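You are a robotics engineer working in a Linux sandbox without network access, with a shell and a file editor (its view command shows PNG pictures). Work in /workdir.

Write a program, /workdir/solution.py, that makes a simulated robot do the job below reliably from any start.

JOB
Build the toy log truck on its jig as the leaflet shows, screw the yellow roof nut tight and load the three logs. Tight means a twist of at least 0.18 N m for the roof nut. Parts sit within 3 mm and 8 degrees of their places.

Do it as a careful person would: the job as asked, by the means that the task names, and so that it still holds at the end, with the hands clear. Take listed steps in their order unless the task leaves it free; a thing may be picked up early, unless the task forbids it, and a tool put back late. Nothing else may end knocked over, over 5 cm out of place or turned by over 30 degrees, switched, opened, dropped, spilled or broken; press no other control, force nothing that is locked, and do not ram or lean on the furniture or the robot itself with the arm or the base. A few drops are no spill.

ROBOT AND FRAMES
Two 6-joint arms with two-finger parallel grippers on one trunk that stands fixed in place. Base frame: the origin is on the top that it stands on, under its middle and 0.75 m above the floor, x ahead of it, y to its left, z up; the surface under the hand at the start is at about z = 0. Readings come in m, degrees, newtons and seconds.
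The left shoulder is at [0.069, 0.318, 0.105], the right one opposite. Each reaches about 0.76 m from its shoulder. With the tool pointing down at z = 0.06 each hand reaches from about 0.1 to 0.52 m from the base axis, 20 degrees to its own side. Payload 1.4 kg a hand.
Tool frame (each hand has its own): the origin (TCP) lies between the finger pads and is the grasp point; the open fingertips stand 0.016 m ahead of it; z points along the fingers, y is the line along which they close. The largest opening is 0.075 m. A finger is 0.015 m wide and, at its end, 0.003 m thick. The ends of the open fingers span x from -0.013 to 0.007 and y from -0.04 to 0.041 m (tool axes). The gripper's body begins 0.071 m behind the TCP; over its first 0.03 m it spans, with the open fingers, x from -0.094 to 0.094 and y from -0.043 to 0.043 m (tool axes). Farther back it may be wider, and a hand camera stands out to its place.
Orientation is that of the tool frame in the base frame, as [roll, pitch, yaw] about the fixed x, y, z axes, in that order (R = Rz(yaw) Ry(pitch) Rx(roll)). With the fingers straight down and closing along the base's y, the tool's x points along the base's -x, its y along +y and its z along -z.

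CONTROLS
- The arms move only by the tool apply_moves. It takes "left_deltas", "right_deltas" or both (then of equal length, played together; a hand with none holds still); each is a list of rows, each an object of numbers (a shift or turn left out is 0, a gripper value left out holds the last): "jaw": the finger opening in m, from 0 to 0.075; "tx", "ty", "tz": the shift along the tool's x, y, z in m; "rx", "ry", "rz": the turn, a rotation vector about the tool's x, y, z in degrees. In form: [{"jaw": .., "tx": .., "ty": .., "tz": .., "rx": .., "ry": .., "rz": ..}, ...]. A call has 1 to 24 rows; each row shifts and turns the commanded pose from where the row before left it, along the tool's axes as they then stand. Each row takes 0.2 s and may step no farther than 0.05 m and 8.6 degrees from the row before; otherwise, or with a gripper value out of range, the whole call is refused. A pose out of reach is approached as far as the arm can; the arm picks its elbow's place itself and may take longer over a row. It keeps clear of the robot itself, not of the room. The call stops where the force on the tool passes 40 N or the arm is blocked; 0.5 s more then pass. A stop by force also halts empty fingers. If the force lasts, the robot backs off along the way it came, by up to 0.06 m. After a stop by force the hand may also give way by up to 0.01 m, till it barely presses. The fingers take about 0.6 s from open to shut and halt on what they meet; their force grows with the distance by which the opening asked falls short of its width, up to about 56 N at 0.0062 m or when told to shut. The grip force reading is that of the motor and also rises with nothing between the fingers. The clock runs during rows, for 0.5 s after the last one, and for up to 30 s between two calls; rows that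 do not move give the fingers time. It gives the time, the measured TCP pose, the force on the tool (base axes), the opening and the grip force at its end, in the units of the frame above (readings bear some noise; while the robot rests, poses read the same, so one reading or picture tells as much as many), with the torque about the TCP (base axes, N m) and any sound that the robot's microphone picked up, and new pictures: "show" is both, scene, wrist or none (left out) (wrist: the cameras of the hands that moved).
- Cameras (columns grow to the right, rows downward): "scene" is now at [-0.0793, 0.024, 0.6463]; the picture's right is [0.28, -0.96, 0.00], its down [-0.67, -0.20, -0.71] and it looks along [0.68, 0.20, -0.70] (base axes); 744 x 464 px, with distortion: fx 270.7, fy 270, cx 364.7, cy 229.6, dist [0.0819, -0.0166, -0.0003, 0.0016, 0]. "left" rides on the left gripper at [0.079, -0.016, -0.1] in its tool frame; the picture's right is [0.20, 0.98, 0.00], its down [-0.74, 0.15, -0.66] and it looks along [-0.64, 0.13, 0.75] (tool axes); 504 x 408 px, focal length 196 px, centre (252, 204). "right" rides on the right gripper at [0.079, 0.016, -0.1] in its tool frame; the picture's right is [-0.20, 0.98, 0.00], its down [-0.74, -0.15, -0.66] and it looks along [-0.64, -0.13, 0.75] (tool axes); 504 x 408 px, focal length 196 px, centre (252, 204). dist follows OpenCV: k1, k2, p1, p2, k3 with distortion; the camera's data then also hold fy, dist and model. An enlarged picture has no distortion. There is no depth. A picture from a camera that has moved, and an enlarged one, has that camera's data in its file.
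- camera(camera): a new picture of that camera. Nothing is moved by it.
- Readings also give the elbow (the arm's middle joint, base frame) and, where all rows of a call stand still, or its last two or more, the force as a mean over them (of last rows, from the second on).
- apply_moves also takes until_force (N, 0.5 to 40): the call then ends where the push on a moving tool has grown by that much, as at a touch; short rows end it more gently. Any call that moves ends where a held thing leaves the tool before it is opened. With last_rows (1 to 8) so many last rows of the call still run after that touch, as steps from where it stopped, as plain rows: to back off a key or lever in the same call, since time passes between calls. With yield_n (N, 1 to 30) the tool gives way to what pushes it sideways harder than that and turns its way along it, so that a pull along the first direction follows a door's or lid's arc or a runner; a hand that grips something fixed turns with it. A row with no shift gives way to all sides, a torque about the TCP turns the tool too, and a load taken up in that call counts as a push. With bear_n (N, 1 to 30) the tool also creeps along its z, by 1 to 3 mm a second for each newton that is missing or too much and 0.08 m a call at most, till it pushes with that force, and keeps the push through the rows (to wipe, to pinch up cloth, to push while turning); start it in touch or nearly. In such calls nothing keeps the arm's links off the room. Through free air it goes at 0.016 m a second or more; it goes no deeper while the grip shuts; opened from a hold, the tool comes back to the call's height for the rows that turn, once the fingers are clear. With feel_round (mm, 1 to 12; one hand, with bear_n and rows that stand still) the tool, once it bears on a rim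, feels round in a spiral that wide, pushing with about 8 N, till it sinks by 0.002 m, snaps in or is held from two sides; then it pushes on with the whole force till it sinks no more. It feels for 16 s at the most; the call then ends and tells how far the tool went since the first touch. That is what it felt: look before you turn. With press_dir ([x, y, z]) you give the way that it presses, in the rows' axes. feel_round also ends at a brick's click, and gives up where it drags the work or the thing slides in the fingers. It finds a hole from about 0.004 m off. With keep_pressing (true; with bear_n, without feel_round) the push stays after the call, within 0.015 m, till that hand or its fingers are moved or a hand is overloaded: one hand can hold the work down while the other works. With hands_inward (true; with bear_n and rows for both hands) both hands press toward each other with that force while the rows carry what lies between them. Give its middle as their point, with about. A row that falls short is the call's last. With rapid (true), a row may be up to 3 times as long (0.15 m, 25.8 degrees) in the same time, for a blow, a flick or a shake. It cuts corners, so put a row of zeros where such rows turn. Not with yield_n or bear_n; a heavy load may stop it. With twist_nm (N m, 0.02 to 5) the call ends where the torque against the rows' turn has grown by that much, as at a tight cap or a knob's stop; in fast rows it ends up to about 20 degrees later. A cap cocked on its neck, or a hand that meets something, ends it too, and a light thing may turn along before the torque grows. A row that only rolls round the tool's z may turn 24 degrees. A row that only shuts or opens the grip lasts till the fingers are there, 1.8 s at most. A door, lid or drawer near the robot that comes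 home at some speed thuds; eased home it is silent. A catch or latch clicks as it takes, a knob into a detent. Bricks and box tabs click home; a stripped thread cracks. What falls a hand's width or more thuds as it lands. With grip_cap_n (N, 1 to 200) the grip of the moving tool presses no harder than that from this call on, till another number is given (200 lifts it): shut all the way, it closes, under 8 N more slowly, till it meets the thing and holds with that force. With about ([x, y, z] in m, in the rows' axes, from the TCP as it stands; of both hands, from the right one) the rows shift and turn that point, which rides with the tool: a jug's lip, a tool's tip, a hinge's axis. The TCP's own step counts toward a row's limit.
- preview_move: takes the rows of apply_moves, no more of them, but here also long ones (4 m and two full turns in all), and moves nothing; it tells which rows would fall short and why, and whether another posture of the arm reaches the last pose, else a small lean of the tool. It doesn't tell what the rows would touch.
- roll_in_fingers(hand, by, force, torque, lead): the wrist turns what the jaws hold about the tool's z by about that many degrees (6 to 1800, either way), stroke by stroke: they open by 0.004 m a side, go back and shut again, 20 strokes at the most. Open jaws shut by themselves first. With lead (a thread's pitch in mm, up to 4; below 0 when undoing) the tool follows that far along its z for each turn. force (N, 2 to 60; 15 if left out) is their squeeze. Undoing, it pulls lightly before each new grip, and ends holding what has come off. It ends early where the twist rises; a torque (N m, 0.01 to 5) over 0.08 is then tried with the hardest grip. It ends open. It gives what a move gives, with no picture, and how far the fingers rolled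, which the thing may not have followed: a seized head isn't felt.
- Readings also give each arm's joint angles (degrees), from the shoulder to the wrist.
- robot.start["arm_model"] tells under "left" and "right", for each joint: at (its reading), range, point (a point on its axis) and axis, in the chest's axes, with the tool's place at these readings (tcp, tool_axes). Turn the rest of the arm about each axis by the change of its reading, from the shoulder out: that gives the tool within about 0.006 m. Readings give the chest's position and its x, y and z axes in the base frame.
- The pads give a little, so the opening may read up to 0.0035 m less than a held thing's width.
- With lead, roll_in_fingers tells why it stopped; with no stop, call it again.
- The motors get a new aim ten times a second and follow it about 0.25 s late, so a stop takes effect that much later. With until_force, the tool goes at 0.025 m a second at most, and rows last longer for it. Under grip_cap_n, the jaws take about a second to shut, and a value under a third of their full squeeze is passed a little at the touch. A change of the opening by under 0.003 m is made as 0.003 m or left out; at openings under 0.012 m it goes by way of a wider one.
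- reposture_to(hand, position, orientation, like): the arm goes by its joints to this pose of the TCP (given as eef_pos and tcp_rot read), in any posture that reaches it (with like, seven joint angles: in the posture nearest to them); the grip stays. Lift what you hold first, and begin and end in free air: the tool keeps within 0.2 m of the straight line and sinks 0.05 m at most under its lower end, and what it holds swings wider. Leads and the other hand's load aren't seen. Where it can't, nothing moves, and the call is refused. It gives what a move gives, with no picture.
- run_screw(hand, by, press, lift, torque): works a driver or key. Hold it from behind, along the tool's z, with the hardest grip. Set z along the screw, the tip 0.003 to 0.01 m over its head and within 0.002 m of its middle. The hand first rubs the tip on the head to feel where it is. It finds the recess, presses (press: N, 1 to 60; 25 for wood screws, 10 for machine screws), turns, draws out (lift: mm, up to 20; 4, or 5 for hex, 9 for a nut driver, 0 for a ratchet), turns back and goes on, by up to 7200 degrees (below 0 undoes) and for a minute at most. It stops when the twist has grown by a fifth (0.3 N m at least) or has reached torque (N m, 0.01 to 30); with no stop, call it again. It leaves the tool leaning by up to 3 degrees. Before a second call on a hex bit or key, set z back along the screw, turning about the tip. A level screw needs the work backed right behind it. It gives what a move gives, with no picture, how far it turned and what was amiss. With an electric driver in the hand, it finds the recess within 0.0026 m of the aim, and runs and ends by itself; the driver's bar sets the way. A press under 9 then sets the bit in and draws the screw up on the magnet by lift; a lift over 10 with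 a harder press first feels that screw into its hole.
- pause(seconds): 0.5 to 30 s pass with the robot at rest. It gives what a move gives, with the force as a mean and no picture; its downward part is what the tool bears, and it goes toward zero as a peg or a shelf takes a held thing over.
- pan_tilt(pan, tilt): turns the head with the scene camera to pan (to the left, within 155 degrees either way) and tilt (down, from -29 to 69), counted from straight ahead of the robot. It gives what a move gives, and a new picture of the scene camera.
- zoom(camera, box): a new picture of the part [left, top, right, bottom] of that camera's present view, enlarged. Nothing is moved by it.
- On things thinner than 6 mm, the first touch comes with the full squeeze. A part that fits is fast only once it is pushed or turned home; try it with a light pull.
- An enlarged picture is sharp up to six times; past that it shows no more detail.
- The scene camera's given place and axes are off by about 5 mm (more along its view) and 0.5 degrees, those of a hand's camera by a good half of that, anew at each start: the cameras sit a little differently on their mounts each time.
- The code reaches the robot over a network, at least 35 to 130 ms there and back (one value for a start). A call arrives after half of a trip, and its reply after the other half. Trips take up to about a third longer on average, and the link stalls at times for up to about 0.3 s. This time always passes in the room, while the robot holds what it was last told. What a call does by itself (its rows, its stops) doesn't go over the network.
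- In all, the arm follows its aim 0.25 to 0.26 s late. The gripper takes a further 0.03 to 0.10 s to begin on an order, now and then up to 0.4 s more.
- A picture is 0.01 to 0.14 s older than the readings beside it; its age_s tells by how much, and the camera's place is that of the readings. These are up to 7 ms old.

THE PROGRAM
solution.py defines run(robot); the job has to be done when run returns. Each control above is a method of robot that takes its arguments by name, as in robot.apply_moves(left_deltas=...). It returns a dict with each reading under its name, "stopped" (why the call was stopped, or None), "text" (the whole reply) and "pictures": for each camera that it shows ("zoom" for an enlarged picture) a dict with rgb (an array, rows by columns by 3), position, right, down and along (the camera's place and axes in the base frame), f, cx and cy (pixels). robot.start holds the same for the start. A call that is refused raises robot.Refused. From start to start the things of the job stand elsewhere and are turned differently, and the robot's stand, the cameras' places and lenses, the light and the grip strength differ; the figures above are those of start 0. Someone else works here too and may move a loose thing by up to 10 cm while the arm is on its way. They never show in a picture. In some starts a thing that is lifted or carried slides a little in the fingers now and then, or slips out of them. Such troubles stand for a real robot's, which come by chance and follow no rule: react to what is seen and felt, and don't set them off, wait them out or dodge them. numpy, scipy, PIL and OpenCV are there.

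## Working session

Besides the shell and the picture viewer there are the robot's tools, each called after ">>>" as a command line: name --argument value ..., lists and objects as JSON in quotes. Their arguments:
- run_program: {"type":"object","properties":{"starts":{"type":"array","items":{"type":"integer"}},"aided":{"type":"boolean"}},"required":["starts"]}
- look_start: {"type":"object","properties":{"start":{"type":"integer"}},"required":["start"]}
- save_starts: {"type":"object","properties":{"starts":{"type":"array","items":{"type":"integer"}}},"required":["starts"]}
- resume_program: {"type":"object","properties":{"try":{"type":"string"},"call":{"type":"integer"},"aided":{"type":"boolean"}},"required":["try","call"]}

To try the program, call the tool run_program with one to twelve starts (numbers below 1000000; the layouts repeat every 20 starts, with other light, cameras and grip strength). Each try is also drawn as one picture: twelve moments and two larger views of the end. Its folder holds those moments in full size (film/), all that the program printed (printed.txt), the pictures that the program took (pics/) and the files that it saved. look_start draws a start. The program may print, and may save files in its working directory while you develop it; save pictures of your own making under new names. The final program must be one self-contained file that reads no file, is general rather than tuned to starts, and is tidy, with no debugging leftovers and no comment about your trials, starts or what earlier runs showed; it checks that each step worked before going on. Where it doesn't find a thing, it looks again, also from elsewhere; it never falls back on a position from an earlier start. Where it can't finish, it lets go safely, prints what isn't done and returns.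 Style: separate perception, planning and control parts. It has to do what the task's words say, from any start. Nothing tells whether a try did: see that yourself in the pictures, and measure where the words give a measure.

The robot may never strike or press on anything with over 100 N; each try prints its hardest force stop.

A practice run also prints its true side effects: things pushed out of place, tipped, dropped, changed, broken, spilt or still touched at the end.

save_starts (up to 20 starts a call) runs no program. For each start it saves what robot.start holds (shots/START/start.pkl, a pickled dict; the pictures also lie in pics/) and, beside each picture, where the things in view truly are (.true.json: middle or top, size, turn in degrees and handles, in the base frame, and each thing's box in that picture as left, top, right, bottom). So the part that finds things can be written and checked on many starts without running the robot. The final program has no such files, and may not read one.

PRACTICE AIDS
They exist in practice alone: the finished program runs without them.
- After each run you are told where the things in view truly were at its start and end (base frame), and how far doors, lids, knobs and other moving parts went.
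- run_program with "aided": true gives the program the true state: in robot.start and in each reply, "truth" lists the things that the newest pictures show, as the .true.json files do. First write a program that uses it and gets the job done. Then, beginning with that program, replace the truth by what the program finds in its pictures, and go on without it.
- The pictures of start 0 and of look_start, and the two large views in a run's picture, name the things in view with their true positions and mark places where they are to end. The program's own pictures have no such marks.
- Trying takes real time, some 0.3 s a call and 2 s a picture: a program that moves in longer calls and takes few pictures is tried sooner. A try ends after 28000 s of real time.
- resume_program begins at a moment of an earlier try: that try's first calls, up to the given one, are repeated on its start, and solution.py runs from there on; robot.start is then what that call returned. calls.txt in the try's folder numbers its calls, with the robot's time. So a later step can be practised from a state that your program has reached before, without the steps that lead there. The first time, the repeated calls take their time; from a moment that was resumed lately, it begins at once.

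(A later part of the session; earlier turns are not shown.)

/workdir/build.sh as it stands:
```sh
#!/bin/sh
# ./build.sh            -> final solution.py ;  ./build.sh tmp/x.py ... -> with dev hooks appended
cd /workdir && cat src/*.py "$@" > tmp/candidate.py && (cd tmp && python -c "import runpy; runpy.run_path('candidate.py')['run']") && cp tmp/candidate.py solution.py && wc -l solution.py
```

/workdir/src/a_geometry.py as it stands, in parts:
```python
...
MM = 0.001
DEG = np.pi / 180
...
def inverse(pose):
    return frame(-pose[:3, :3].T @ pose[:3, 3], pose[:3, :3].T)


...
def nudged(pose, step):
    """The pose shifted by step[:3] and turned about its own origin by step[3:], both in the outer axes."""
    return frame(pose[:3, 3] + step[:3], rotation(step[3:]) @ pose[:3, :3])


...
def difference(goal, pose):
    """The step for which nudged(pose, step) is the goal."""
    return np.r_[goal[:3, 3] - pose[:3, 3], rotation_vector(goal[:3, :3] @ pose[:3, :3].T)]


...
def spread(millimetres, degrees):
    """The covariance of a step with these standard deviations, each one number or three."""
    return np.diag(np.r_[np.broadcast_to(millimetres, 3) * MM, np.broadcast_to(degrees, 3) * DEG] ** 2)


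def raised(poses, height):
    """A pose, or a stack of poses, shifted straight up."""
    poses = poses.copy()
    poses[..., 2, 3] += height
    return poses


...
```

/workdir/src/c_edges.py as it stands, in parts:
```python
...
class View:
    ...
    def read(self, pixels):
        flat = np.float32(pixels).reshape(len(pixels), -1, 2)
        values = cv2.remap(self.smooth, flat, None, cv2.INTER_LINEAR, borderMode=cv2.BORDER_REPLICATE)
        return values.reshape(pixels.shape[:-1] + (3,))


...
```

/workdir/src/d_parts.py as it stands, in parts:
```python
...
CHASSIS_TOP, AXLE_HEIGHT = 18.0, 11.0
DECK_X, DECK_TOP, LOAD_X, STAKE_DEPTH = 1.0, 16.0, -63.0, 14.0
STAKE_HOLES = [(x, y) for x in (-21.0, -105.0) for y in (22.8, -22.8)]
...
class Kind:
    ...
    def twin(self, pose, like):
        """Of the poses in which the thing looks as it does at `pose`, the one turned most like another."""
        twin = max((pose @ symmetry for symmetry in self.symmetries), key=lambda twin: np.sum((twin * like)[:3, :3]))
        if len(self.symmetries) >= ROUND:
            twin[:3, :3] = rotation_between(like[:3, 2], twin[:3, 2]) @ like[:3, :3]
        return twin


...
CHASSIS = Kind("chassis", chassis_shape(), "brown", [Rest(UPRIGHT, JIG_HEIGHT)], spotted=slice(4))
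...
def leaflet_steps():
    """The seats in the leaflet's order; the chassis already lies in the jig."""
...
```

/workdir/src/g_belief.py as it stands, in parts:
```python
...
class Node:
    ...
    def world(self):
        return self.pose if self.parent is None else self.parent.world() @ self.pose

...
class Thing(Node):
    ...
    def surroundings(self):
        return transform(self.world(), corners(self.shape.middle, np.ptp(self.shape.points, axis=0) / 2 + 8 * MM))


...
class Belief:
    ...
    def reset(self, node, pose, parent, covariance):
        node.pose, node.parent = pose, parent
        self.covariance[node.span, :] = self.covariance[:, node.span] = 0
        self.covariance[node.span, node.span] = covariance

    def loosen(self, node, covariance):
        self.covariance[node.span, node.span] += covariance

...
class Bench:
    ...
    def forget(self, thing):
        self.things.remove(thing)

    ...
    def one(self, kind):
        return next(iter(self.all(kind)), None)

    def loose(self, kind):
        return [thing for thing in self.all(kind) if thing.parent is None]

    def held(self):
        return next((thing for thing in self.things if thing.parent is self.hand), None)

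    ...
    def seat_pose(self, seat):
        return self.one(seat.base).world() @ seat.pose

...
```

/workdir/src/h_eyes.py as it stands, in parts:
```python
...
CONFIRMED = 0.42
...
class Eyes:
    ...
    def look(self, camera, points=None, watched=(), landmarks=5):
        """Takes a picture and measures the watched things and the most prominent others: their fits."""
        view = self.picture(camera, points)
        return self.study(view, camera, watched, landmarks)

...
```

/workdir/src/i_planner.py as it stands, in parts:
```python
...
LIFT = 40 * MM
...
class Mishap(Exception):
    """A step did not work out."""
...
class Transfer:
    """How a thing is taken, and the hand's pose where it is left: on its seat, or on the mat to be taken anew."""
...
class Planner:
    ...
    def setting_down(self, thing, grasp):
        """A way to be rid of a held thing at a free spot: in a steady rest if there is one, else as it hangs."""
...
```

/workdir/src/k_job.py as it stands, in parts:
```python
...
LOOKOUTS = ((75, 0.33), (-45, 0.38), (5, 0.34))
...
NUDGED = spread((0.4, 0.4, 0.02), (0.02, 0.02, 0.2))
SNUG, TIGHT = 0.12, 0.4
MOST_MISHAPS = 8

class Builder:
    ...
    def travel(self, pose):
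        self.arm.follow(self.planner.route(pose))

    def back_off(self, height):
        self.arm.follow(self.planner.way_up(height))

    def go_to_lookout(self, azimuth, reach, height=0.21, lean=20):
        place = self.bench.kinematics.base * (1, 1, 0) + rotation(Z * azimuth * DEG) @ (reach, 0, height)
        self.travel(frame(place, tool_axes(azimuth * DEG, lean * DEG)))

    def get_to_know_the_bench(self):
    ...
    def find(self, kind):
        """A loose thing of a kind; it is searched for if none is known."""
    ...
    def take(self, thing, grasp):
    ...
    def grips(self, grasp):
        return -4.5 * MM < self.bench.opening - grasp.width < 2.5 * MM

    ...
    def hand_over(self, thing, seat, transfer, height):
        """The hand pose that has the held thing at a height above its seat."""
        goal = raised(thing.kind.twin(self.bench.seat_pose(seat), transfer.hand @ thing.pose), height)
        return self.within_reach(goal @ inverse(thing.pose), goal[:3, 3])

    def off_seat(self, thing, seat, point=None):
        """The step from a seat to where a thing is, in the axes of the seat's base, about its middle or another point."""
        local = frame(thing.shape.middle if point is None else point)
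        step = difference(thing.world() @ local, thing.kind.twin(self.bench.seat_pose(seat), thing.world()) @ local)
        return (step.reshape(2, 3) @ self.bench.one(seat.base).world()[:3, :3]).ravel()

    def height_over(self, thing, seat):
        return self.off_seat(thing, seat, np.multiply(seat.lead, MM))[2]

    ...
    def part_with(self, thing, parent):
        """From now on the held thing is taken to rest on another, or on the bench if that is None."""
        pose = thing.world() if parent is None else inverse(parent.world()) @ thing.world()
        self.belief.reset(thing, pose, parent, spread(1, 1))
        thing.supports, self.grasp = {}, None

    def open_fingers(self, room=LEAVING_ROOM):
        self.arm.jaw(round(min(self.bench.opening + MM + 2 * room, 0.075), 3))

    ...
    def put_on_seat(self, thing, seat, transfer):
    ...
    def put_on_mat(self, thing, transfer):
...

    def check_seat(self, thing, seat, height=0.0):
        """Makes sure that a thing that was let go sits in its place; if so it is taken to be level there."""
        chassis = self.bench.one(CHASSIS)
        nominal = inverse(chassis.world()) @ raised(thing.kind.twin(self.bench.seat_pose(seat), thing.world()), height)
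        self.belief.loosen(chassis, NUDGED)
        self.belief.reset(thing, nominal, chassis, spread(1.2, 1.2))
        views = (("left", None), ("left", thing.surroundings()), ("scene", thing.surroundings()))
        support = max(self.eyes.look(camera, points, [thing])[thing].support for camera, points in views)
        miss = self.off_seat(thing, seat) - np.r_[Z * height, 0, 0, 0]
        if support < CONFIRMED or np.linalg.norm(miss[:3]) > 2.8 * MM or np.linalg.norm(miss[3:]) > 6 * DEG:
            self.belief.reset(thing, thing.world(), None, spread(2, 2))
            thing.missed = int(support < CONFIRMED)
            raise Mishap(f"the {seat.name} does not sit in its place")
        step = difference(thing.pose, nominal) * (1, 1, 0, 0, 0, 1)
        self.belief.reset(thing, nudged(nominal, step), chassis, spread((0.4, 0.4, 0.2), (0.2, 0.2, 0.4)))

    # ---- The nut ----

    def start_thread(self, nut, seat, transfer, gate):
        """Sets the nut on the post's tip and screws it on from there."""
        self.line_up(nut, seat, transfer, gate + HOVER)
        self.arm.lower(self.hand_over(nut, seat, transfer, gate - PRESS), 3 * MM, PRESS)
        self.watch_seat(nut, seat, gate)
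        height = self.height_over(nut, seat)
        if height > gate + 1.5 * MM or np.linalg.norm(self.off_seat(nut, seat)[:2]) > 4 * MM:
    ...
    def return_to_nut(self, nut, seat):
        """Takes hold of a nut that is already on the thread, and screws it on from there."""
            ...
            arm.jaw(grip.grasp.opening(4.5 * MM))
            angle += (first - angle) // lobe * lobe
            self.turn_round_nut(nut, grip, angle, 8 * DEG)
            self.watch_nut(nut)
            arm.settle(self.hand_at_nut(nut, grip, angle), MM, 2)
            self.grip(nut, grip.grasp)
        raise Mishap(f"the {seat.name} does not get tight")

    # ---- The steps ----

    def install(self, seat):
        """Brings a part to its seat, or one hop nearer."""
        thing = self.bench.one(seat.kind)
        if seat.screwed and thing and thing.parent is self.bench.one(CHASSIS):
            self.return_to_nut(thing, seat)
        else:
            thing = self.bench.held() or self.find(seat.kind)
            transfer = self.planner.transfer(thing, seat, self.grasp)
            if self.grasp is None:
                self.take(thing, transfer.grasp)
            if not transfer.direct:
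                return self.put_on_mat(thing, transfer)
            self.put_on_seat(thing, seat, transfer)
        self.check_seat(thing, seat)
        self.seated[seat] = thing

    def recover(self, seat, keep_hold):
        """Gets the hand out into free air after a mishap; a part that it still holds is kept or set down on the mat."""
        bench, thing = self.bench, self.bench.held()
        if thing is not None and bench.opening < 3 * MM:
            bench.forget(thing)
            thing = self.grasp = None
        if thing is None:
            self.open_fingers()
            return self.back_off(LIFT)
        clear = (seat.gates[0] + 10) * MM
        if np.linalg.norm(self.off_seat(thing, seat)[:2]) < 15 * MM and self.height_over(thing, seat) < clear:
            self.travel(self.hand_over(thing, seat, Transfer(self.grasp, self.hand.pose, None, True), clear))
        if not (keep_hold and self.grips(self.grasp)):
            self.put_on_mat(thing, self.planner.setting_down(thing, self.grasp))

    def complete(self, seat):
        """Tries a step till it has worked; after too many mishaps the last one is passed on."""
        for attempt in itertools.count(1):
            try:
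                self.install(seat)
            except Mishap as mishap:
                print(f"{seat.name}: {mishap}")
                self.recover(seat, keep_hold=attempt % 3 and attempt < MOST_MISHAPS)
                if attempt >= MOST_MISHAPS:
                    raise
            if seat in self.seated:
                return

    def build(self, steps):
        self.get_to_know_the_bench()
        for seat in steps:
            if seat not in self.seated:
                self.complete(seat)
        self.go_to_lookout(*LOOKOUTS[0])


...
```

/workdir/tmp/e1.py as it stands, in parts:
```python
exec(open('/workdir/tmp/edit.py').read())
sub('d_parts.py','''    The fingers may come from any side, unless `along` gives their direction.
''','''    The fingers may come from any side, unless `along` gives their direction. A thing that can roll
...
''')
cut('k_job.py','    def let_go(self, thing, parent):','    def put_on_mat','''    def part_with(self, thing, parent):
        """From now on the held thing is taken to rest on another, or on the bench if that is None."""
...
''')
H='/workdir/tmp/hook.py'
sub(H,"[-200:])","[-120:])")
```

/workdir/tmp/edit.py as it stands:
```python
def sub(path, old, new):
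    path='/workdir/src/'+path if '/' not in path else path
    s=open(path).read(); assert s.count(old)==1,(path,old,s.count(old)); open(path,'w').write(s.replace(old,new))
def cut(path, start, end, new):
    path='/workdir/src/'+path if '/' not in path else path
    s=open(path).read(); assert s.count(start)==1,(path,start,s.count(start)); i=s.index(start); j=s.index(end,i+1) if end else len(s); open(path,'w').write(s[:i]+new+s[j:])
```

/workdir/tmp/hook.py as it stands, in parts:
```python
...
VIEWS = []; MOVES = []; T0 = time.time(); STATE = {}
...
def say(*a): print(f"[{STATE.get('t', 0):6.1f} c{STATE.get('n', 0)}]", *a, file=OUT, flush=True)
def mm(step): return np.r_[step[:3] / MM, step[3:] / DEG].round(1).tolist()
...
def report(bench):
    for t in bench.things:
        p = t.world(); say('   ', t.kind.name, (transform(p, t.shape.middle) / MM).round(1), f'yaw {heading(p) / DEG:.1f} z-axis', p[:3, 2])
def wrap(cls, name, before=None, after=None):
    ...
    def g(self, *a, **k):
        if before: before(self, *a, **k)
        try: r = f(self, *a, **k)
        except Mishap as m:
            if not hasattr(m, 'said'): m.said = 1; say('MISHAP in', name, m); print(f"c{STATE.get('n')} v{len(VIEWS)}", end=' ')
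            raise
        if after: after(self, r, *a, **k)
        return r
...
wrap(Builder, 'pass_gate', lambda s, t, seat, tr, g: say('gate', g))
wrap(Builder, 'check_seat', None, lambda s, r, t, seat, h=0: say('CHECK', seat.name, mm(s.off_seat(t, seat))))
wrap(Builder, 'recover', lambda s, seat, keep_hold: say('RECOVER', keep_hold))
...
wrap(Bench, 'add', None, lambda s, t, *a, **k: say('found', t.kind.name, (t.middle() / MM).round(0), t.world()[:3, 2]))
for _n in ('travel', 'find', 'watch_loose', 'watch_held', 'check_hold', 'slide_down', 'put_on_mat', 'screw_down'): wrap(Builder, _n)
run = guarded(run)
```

View /workdir/tmp/m.png

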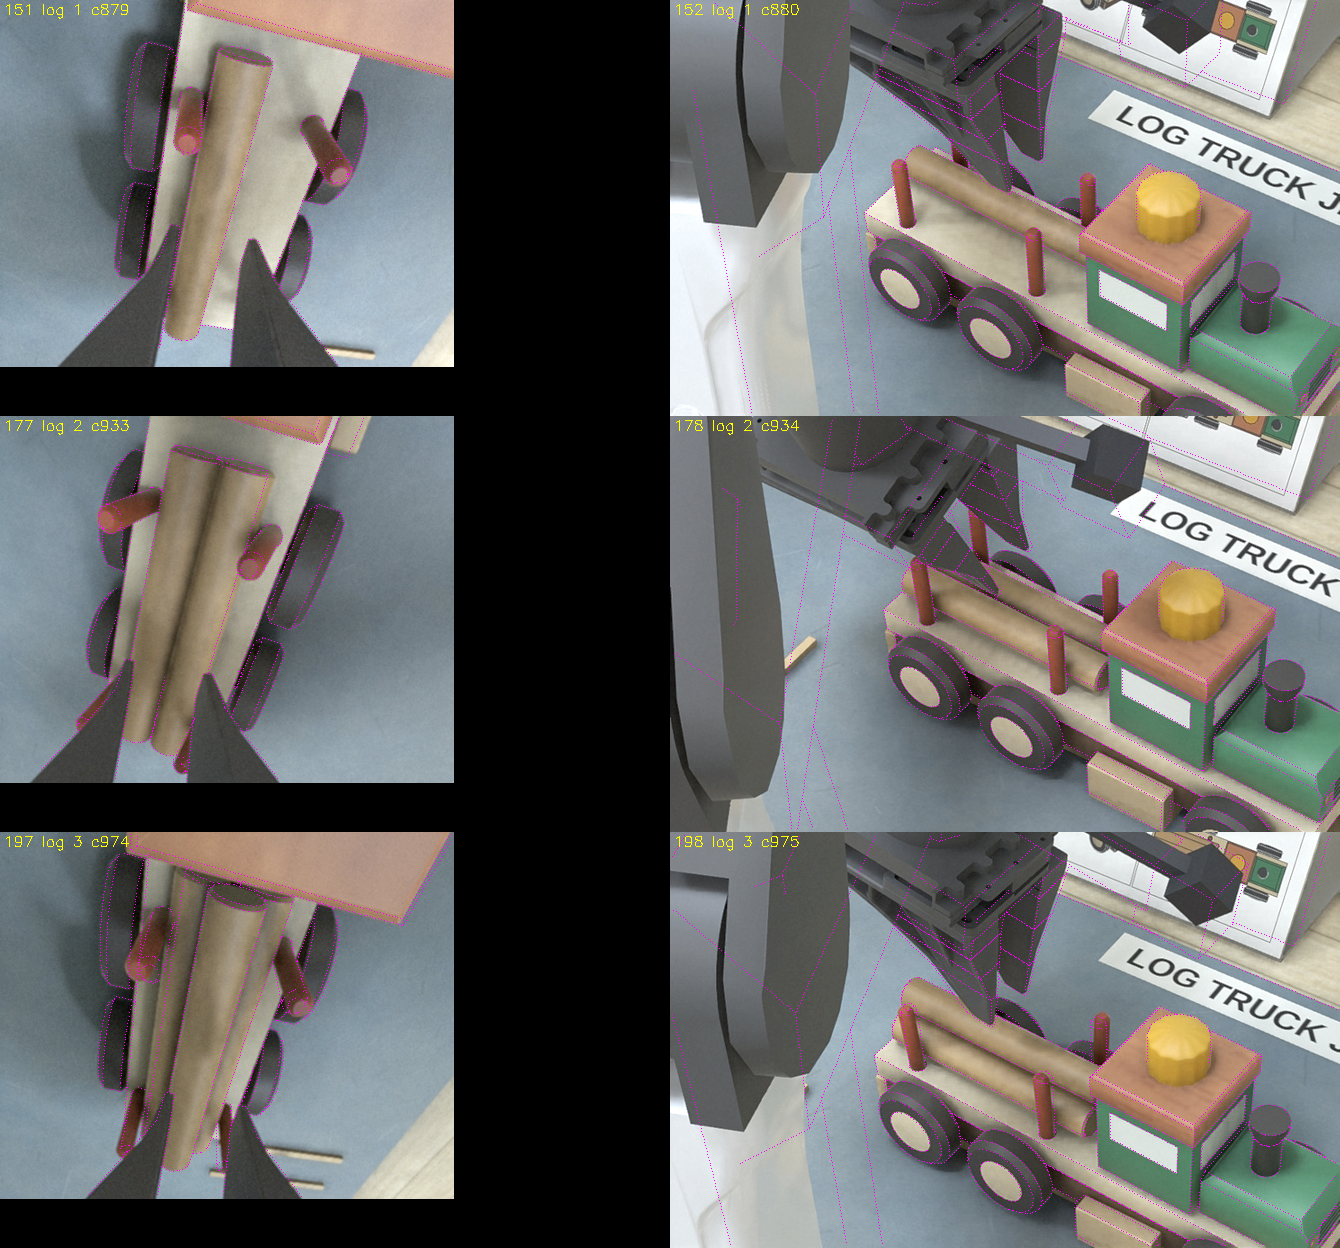

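```bash
cd /workdir; python - <<'E'
exec(open('/workdir/tmp/edit.py').read())
sub('d_parts.py','-63.0, 14.0','-63.0, 13.4')
cut('k_job.py','    def check_seat(','    # ---- The nut ----','''    def sits(self, thing, seat, rise=0.0):
        """Whether a thing that was let go is on its seat, or up to `rise` above it; if not it counts as loose."""
        chassis = self.bench.one(CHASSIS)
        nominal = inverse(chassis.world()) @ thing.kind.twin(self.bench.seat_pose(seat), thing.world())
        self.belief.loosen(chassis, NUDGED)
        self.belief.reset(thing, raised(nominal, rise / 2), chassis, spread((1.2, 1.2, 1.2 + rise / 3 / MM), 1.2))
        views = (("left", None), ("left", thing.surroundings()), ("scene", thing.surroundings()))
        support = max(self.eyes.look(camera, points, [thing])[thing].support for camera, points in views)
        miss = self.off_seat(thing, seat)
        height = np.clip(miss[2], 0, rise)
        if support < CONFIRMED or np.linalg.norm(miss[:3] - Z * height) > 2.8 * MM or np.linalg.norm(miss[3:]) > 6 * DEG:
            self.belief.reset(thing, thing.world(), None, spread(2, 2))
            thing.missed = int(support < CONFIRMED)
            return False
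        level = raised(nudged(nominal, difference(thing.pose, nominal) * (1, 1, 0, 0, 0, 1)), height)
        self.belief.reset(thing, level, chassis, spread((0.4, 0.4, 0.2), (0.2, 0.2, 0.4)))
        return True

''')
cut('k_job.py','    # ---- The steps ----',None,'''    # ---- The steps ----

    def install(self, seat):
        """Brings a part to its seat, or one hop nearer."""
        thing = self.bench.one(seat.kind)
        if seat.screwed and thing and thing.parent is self.bench.one(CHASSIS):
            self.return_to_nut(thing, seat)
        else:
            thing = self.bench.held() or self.find(seat.kind)
            transfer = self.planner.transfer(thing, seat, self.grasp)
            if self.grasp is None:
                self.take(thing, transfer.grasp)
            if not transfer.direct:
                return self.put_on_mat(thing, transfer)
            self.put_on_seat(thing, seat, transfer)
        if not self.sits(thing, seat):
            raise Mishap(f"the {seat.name} does not sit in its place")
        self.seated[seat] = thing

    def recover(self, seat, keep_hold):
        """Gets the hand out into free air after a mishap; a part that it still holds is kept or set down on the mat."""
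        thing, clear = self.bench.held(), (seat.gates[0] + 10) * MM
        if thing is None:
            self.open_fingers()
            return self.back_off(LIFT)
        at_seat = np.linalg.norm(self.off_seat(thing, seat)[:2]) < 15 * MM and self.height_over(thing, seat) < clear + 5 * MM
        if self.bench.opening < 3 * MM:
            self.part_with(thing, None)
            self.back_off(LIFT)
            if not at_seat:
                self.bench.forget(thing)
            elif self.sits(thing, seat, seat.screwed * (seat.gates[0] + 1) * MM) and not seat.screwed:
                self.seated[seat] = thing
            return
        if at_seat:
            self.travel(self.hand_over(thing, seat, Transfer(self.grasp, self.hand.pose, None, True), clear))
        if not (keep_hold and self.grips(self.grasp)):
            self.put_on_mat(thing, self.planner.setting_down(thing, self.grasp))

    def complete(self, seat):
        """Tries a step till it has worked, or has been tried too often."""
        for attempt in range(1, MOST_ATTEMPTS + 1):
            try:
                self.install(seat)
            except Mishap as mishap:
                print(f"{seat.name}: {mishap}")
                try:
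                    self.recover(seat, keep_hold=attempt % 3 and attempt < MOST_ATTEMPTS)
                except Mishap as second:
                    print(f"{seat.name}: {second}")
            if seat in self.seated:
                return
        raise Mishap(f"the {seat.name} could not be put in its place")

    def inspect(self):
        """Looks the truck over from two sides; a part that clearly shows in neither no longer counts as seated."""
        self.go_to_lookout(*LOOKOUTS[0])
        truck = self.bench.one(CHASSIS).surroundings()
        views = [self.eyes.look(camera, truck, self.seated.values()) for camera in self.bench.cameras]
        for seat, thing in list(self.seated.items()):
            supports = [fits[thing].support for fits in views if fits[thing].count > 25]
            if supports and max(supports) < 0.2:
                self.bench.forget(self.seated.pop(seat))

    def build(self, steps):
        self.get_to_know_the_bench()
        for _ in range(2):
            for seat in steps:
                if seat not in self.seated:
                    self.complete(seat)
            self.inspect()
            if len(self.seated) == len(steps):
                return

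    def withdraw(self):
        """Sets down whatever is still held, and lifts the hand clear."""
        thing = self.bench.held()
        if thing is not None:
            self.put_on_mat(thing, self.planner.setting_down(thing, self.grasp))
        self.back_off(LIFT)


def run(robot):
    builder, steps = Builder(robot), leaflet_steps()
    for action in (lambda: builder.build(steps), builder.withdraw):
        try:
            action()
        except (Mishap, robot.Refused) as trouble:
            print(f"Stopped: {trouble}")
    undone = [seat.name for seat in steps if seat not in builder.seated]
    print(f"Not done: {', '.join(undone)}." if undone else "The truck is built, its roof nut is tight and the logs are loaded.")
''')
sub('k_job.py','MOST_MISHAPS = 8','MOST_ATTEMPTS = 12')
H='/workdir/tmp/hook.py'
sub(H,"wrap(Builder, 'check_seat', None, lambda s, r, t, seat, h=0: say('CHECK', seat.name, mm(s.off_seat(t, seat))))",
"wrap(Builder, 'sits', None, lambda s, r, t, seat, h=0: say('CHECK', r, seat.name, mm(s.off_seat(t, seat))))\nwrap(Builder, 'inspect', lambda s: STATE.update(tag='inspect'), lambda s, r: report(s.bench))")
sub(H,"'put_on_mat', 'screw_down')","'put_on_mat', 'screw_down', 'install')")
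sub(H,"print(f\"c{STATE.get('n')} v{len(VIEWS)}\", end=' ')","print(f\"c{STATE.get('n')}\", end=' ')")
E
./build.sh tmp/hook.py
```

```text
2348 solution.py
```

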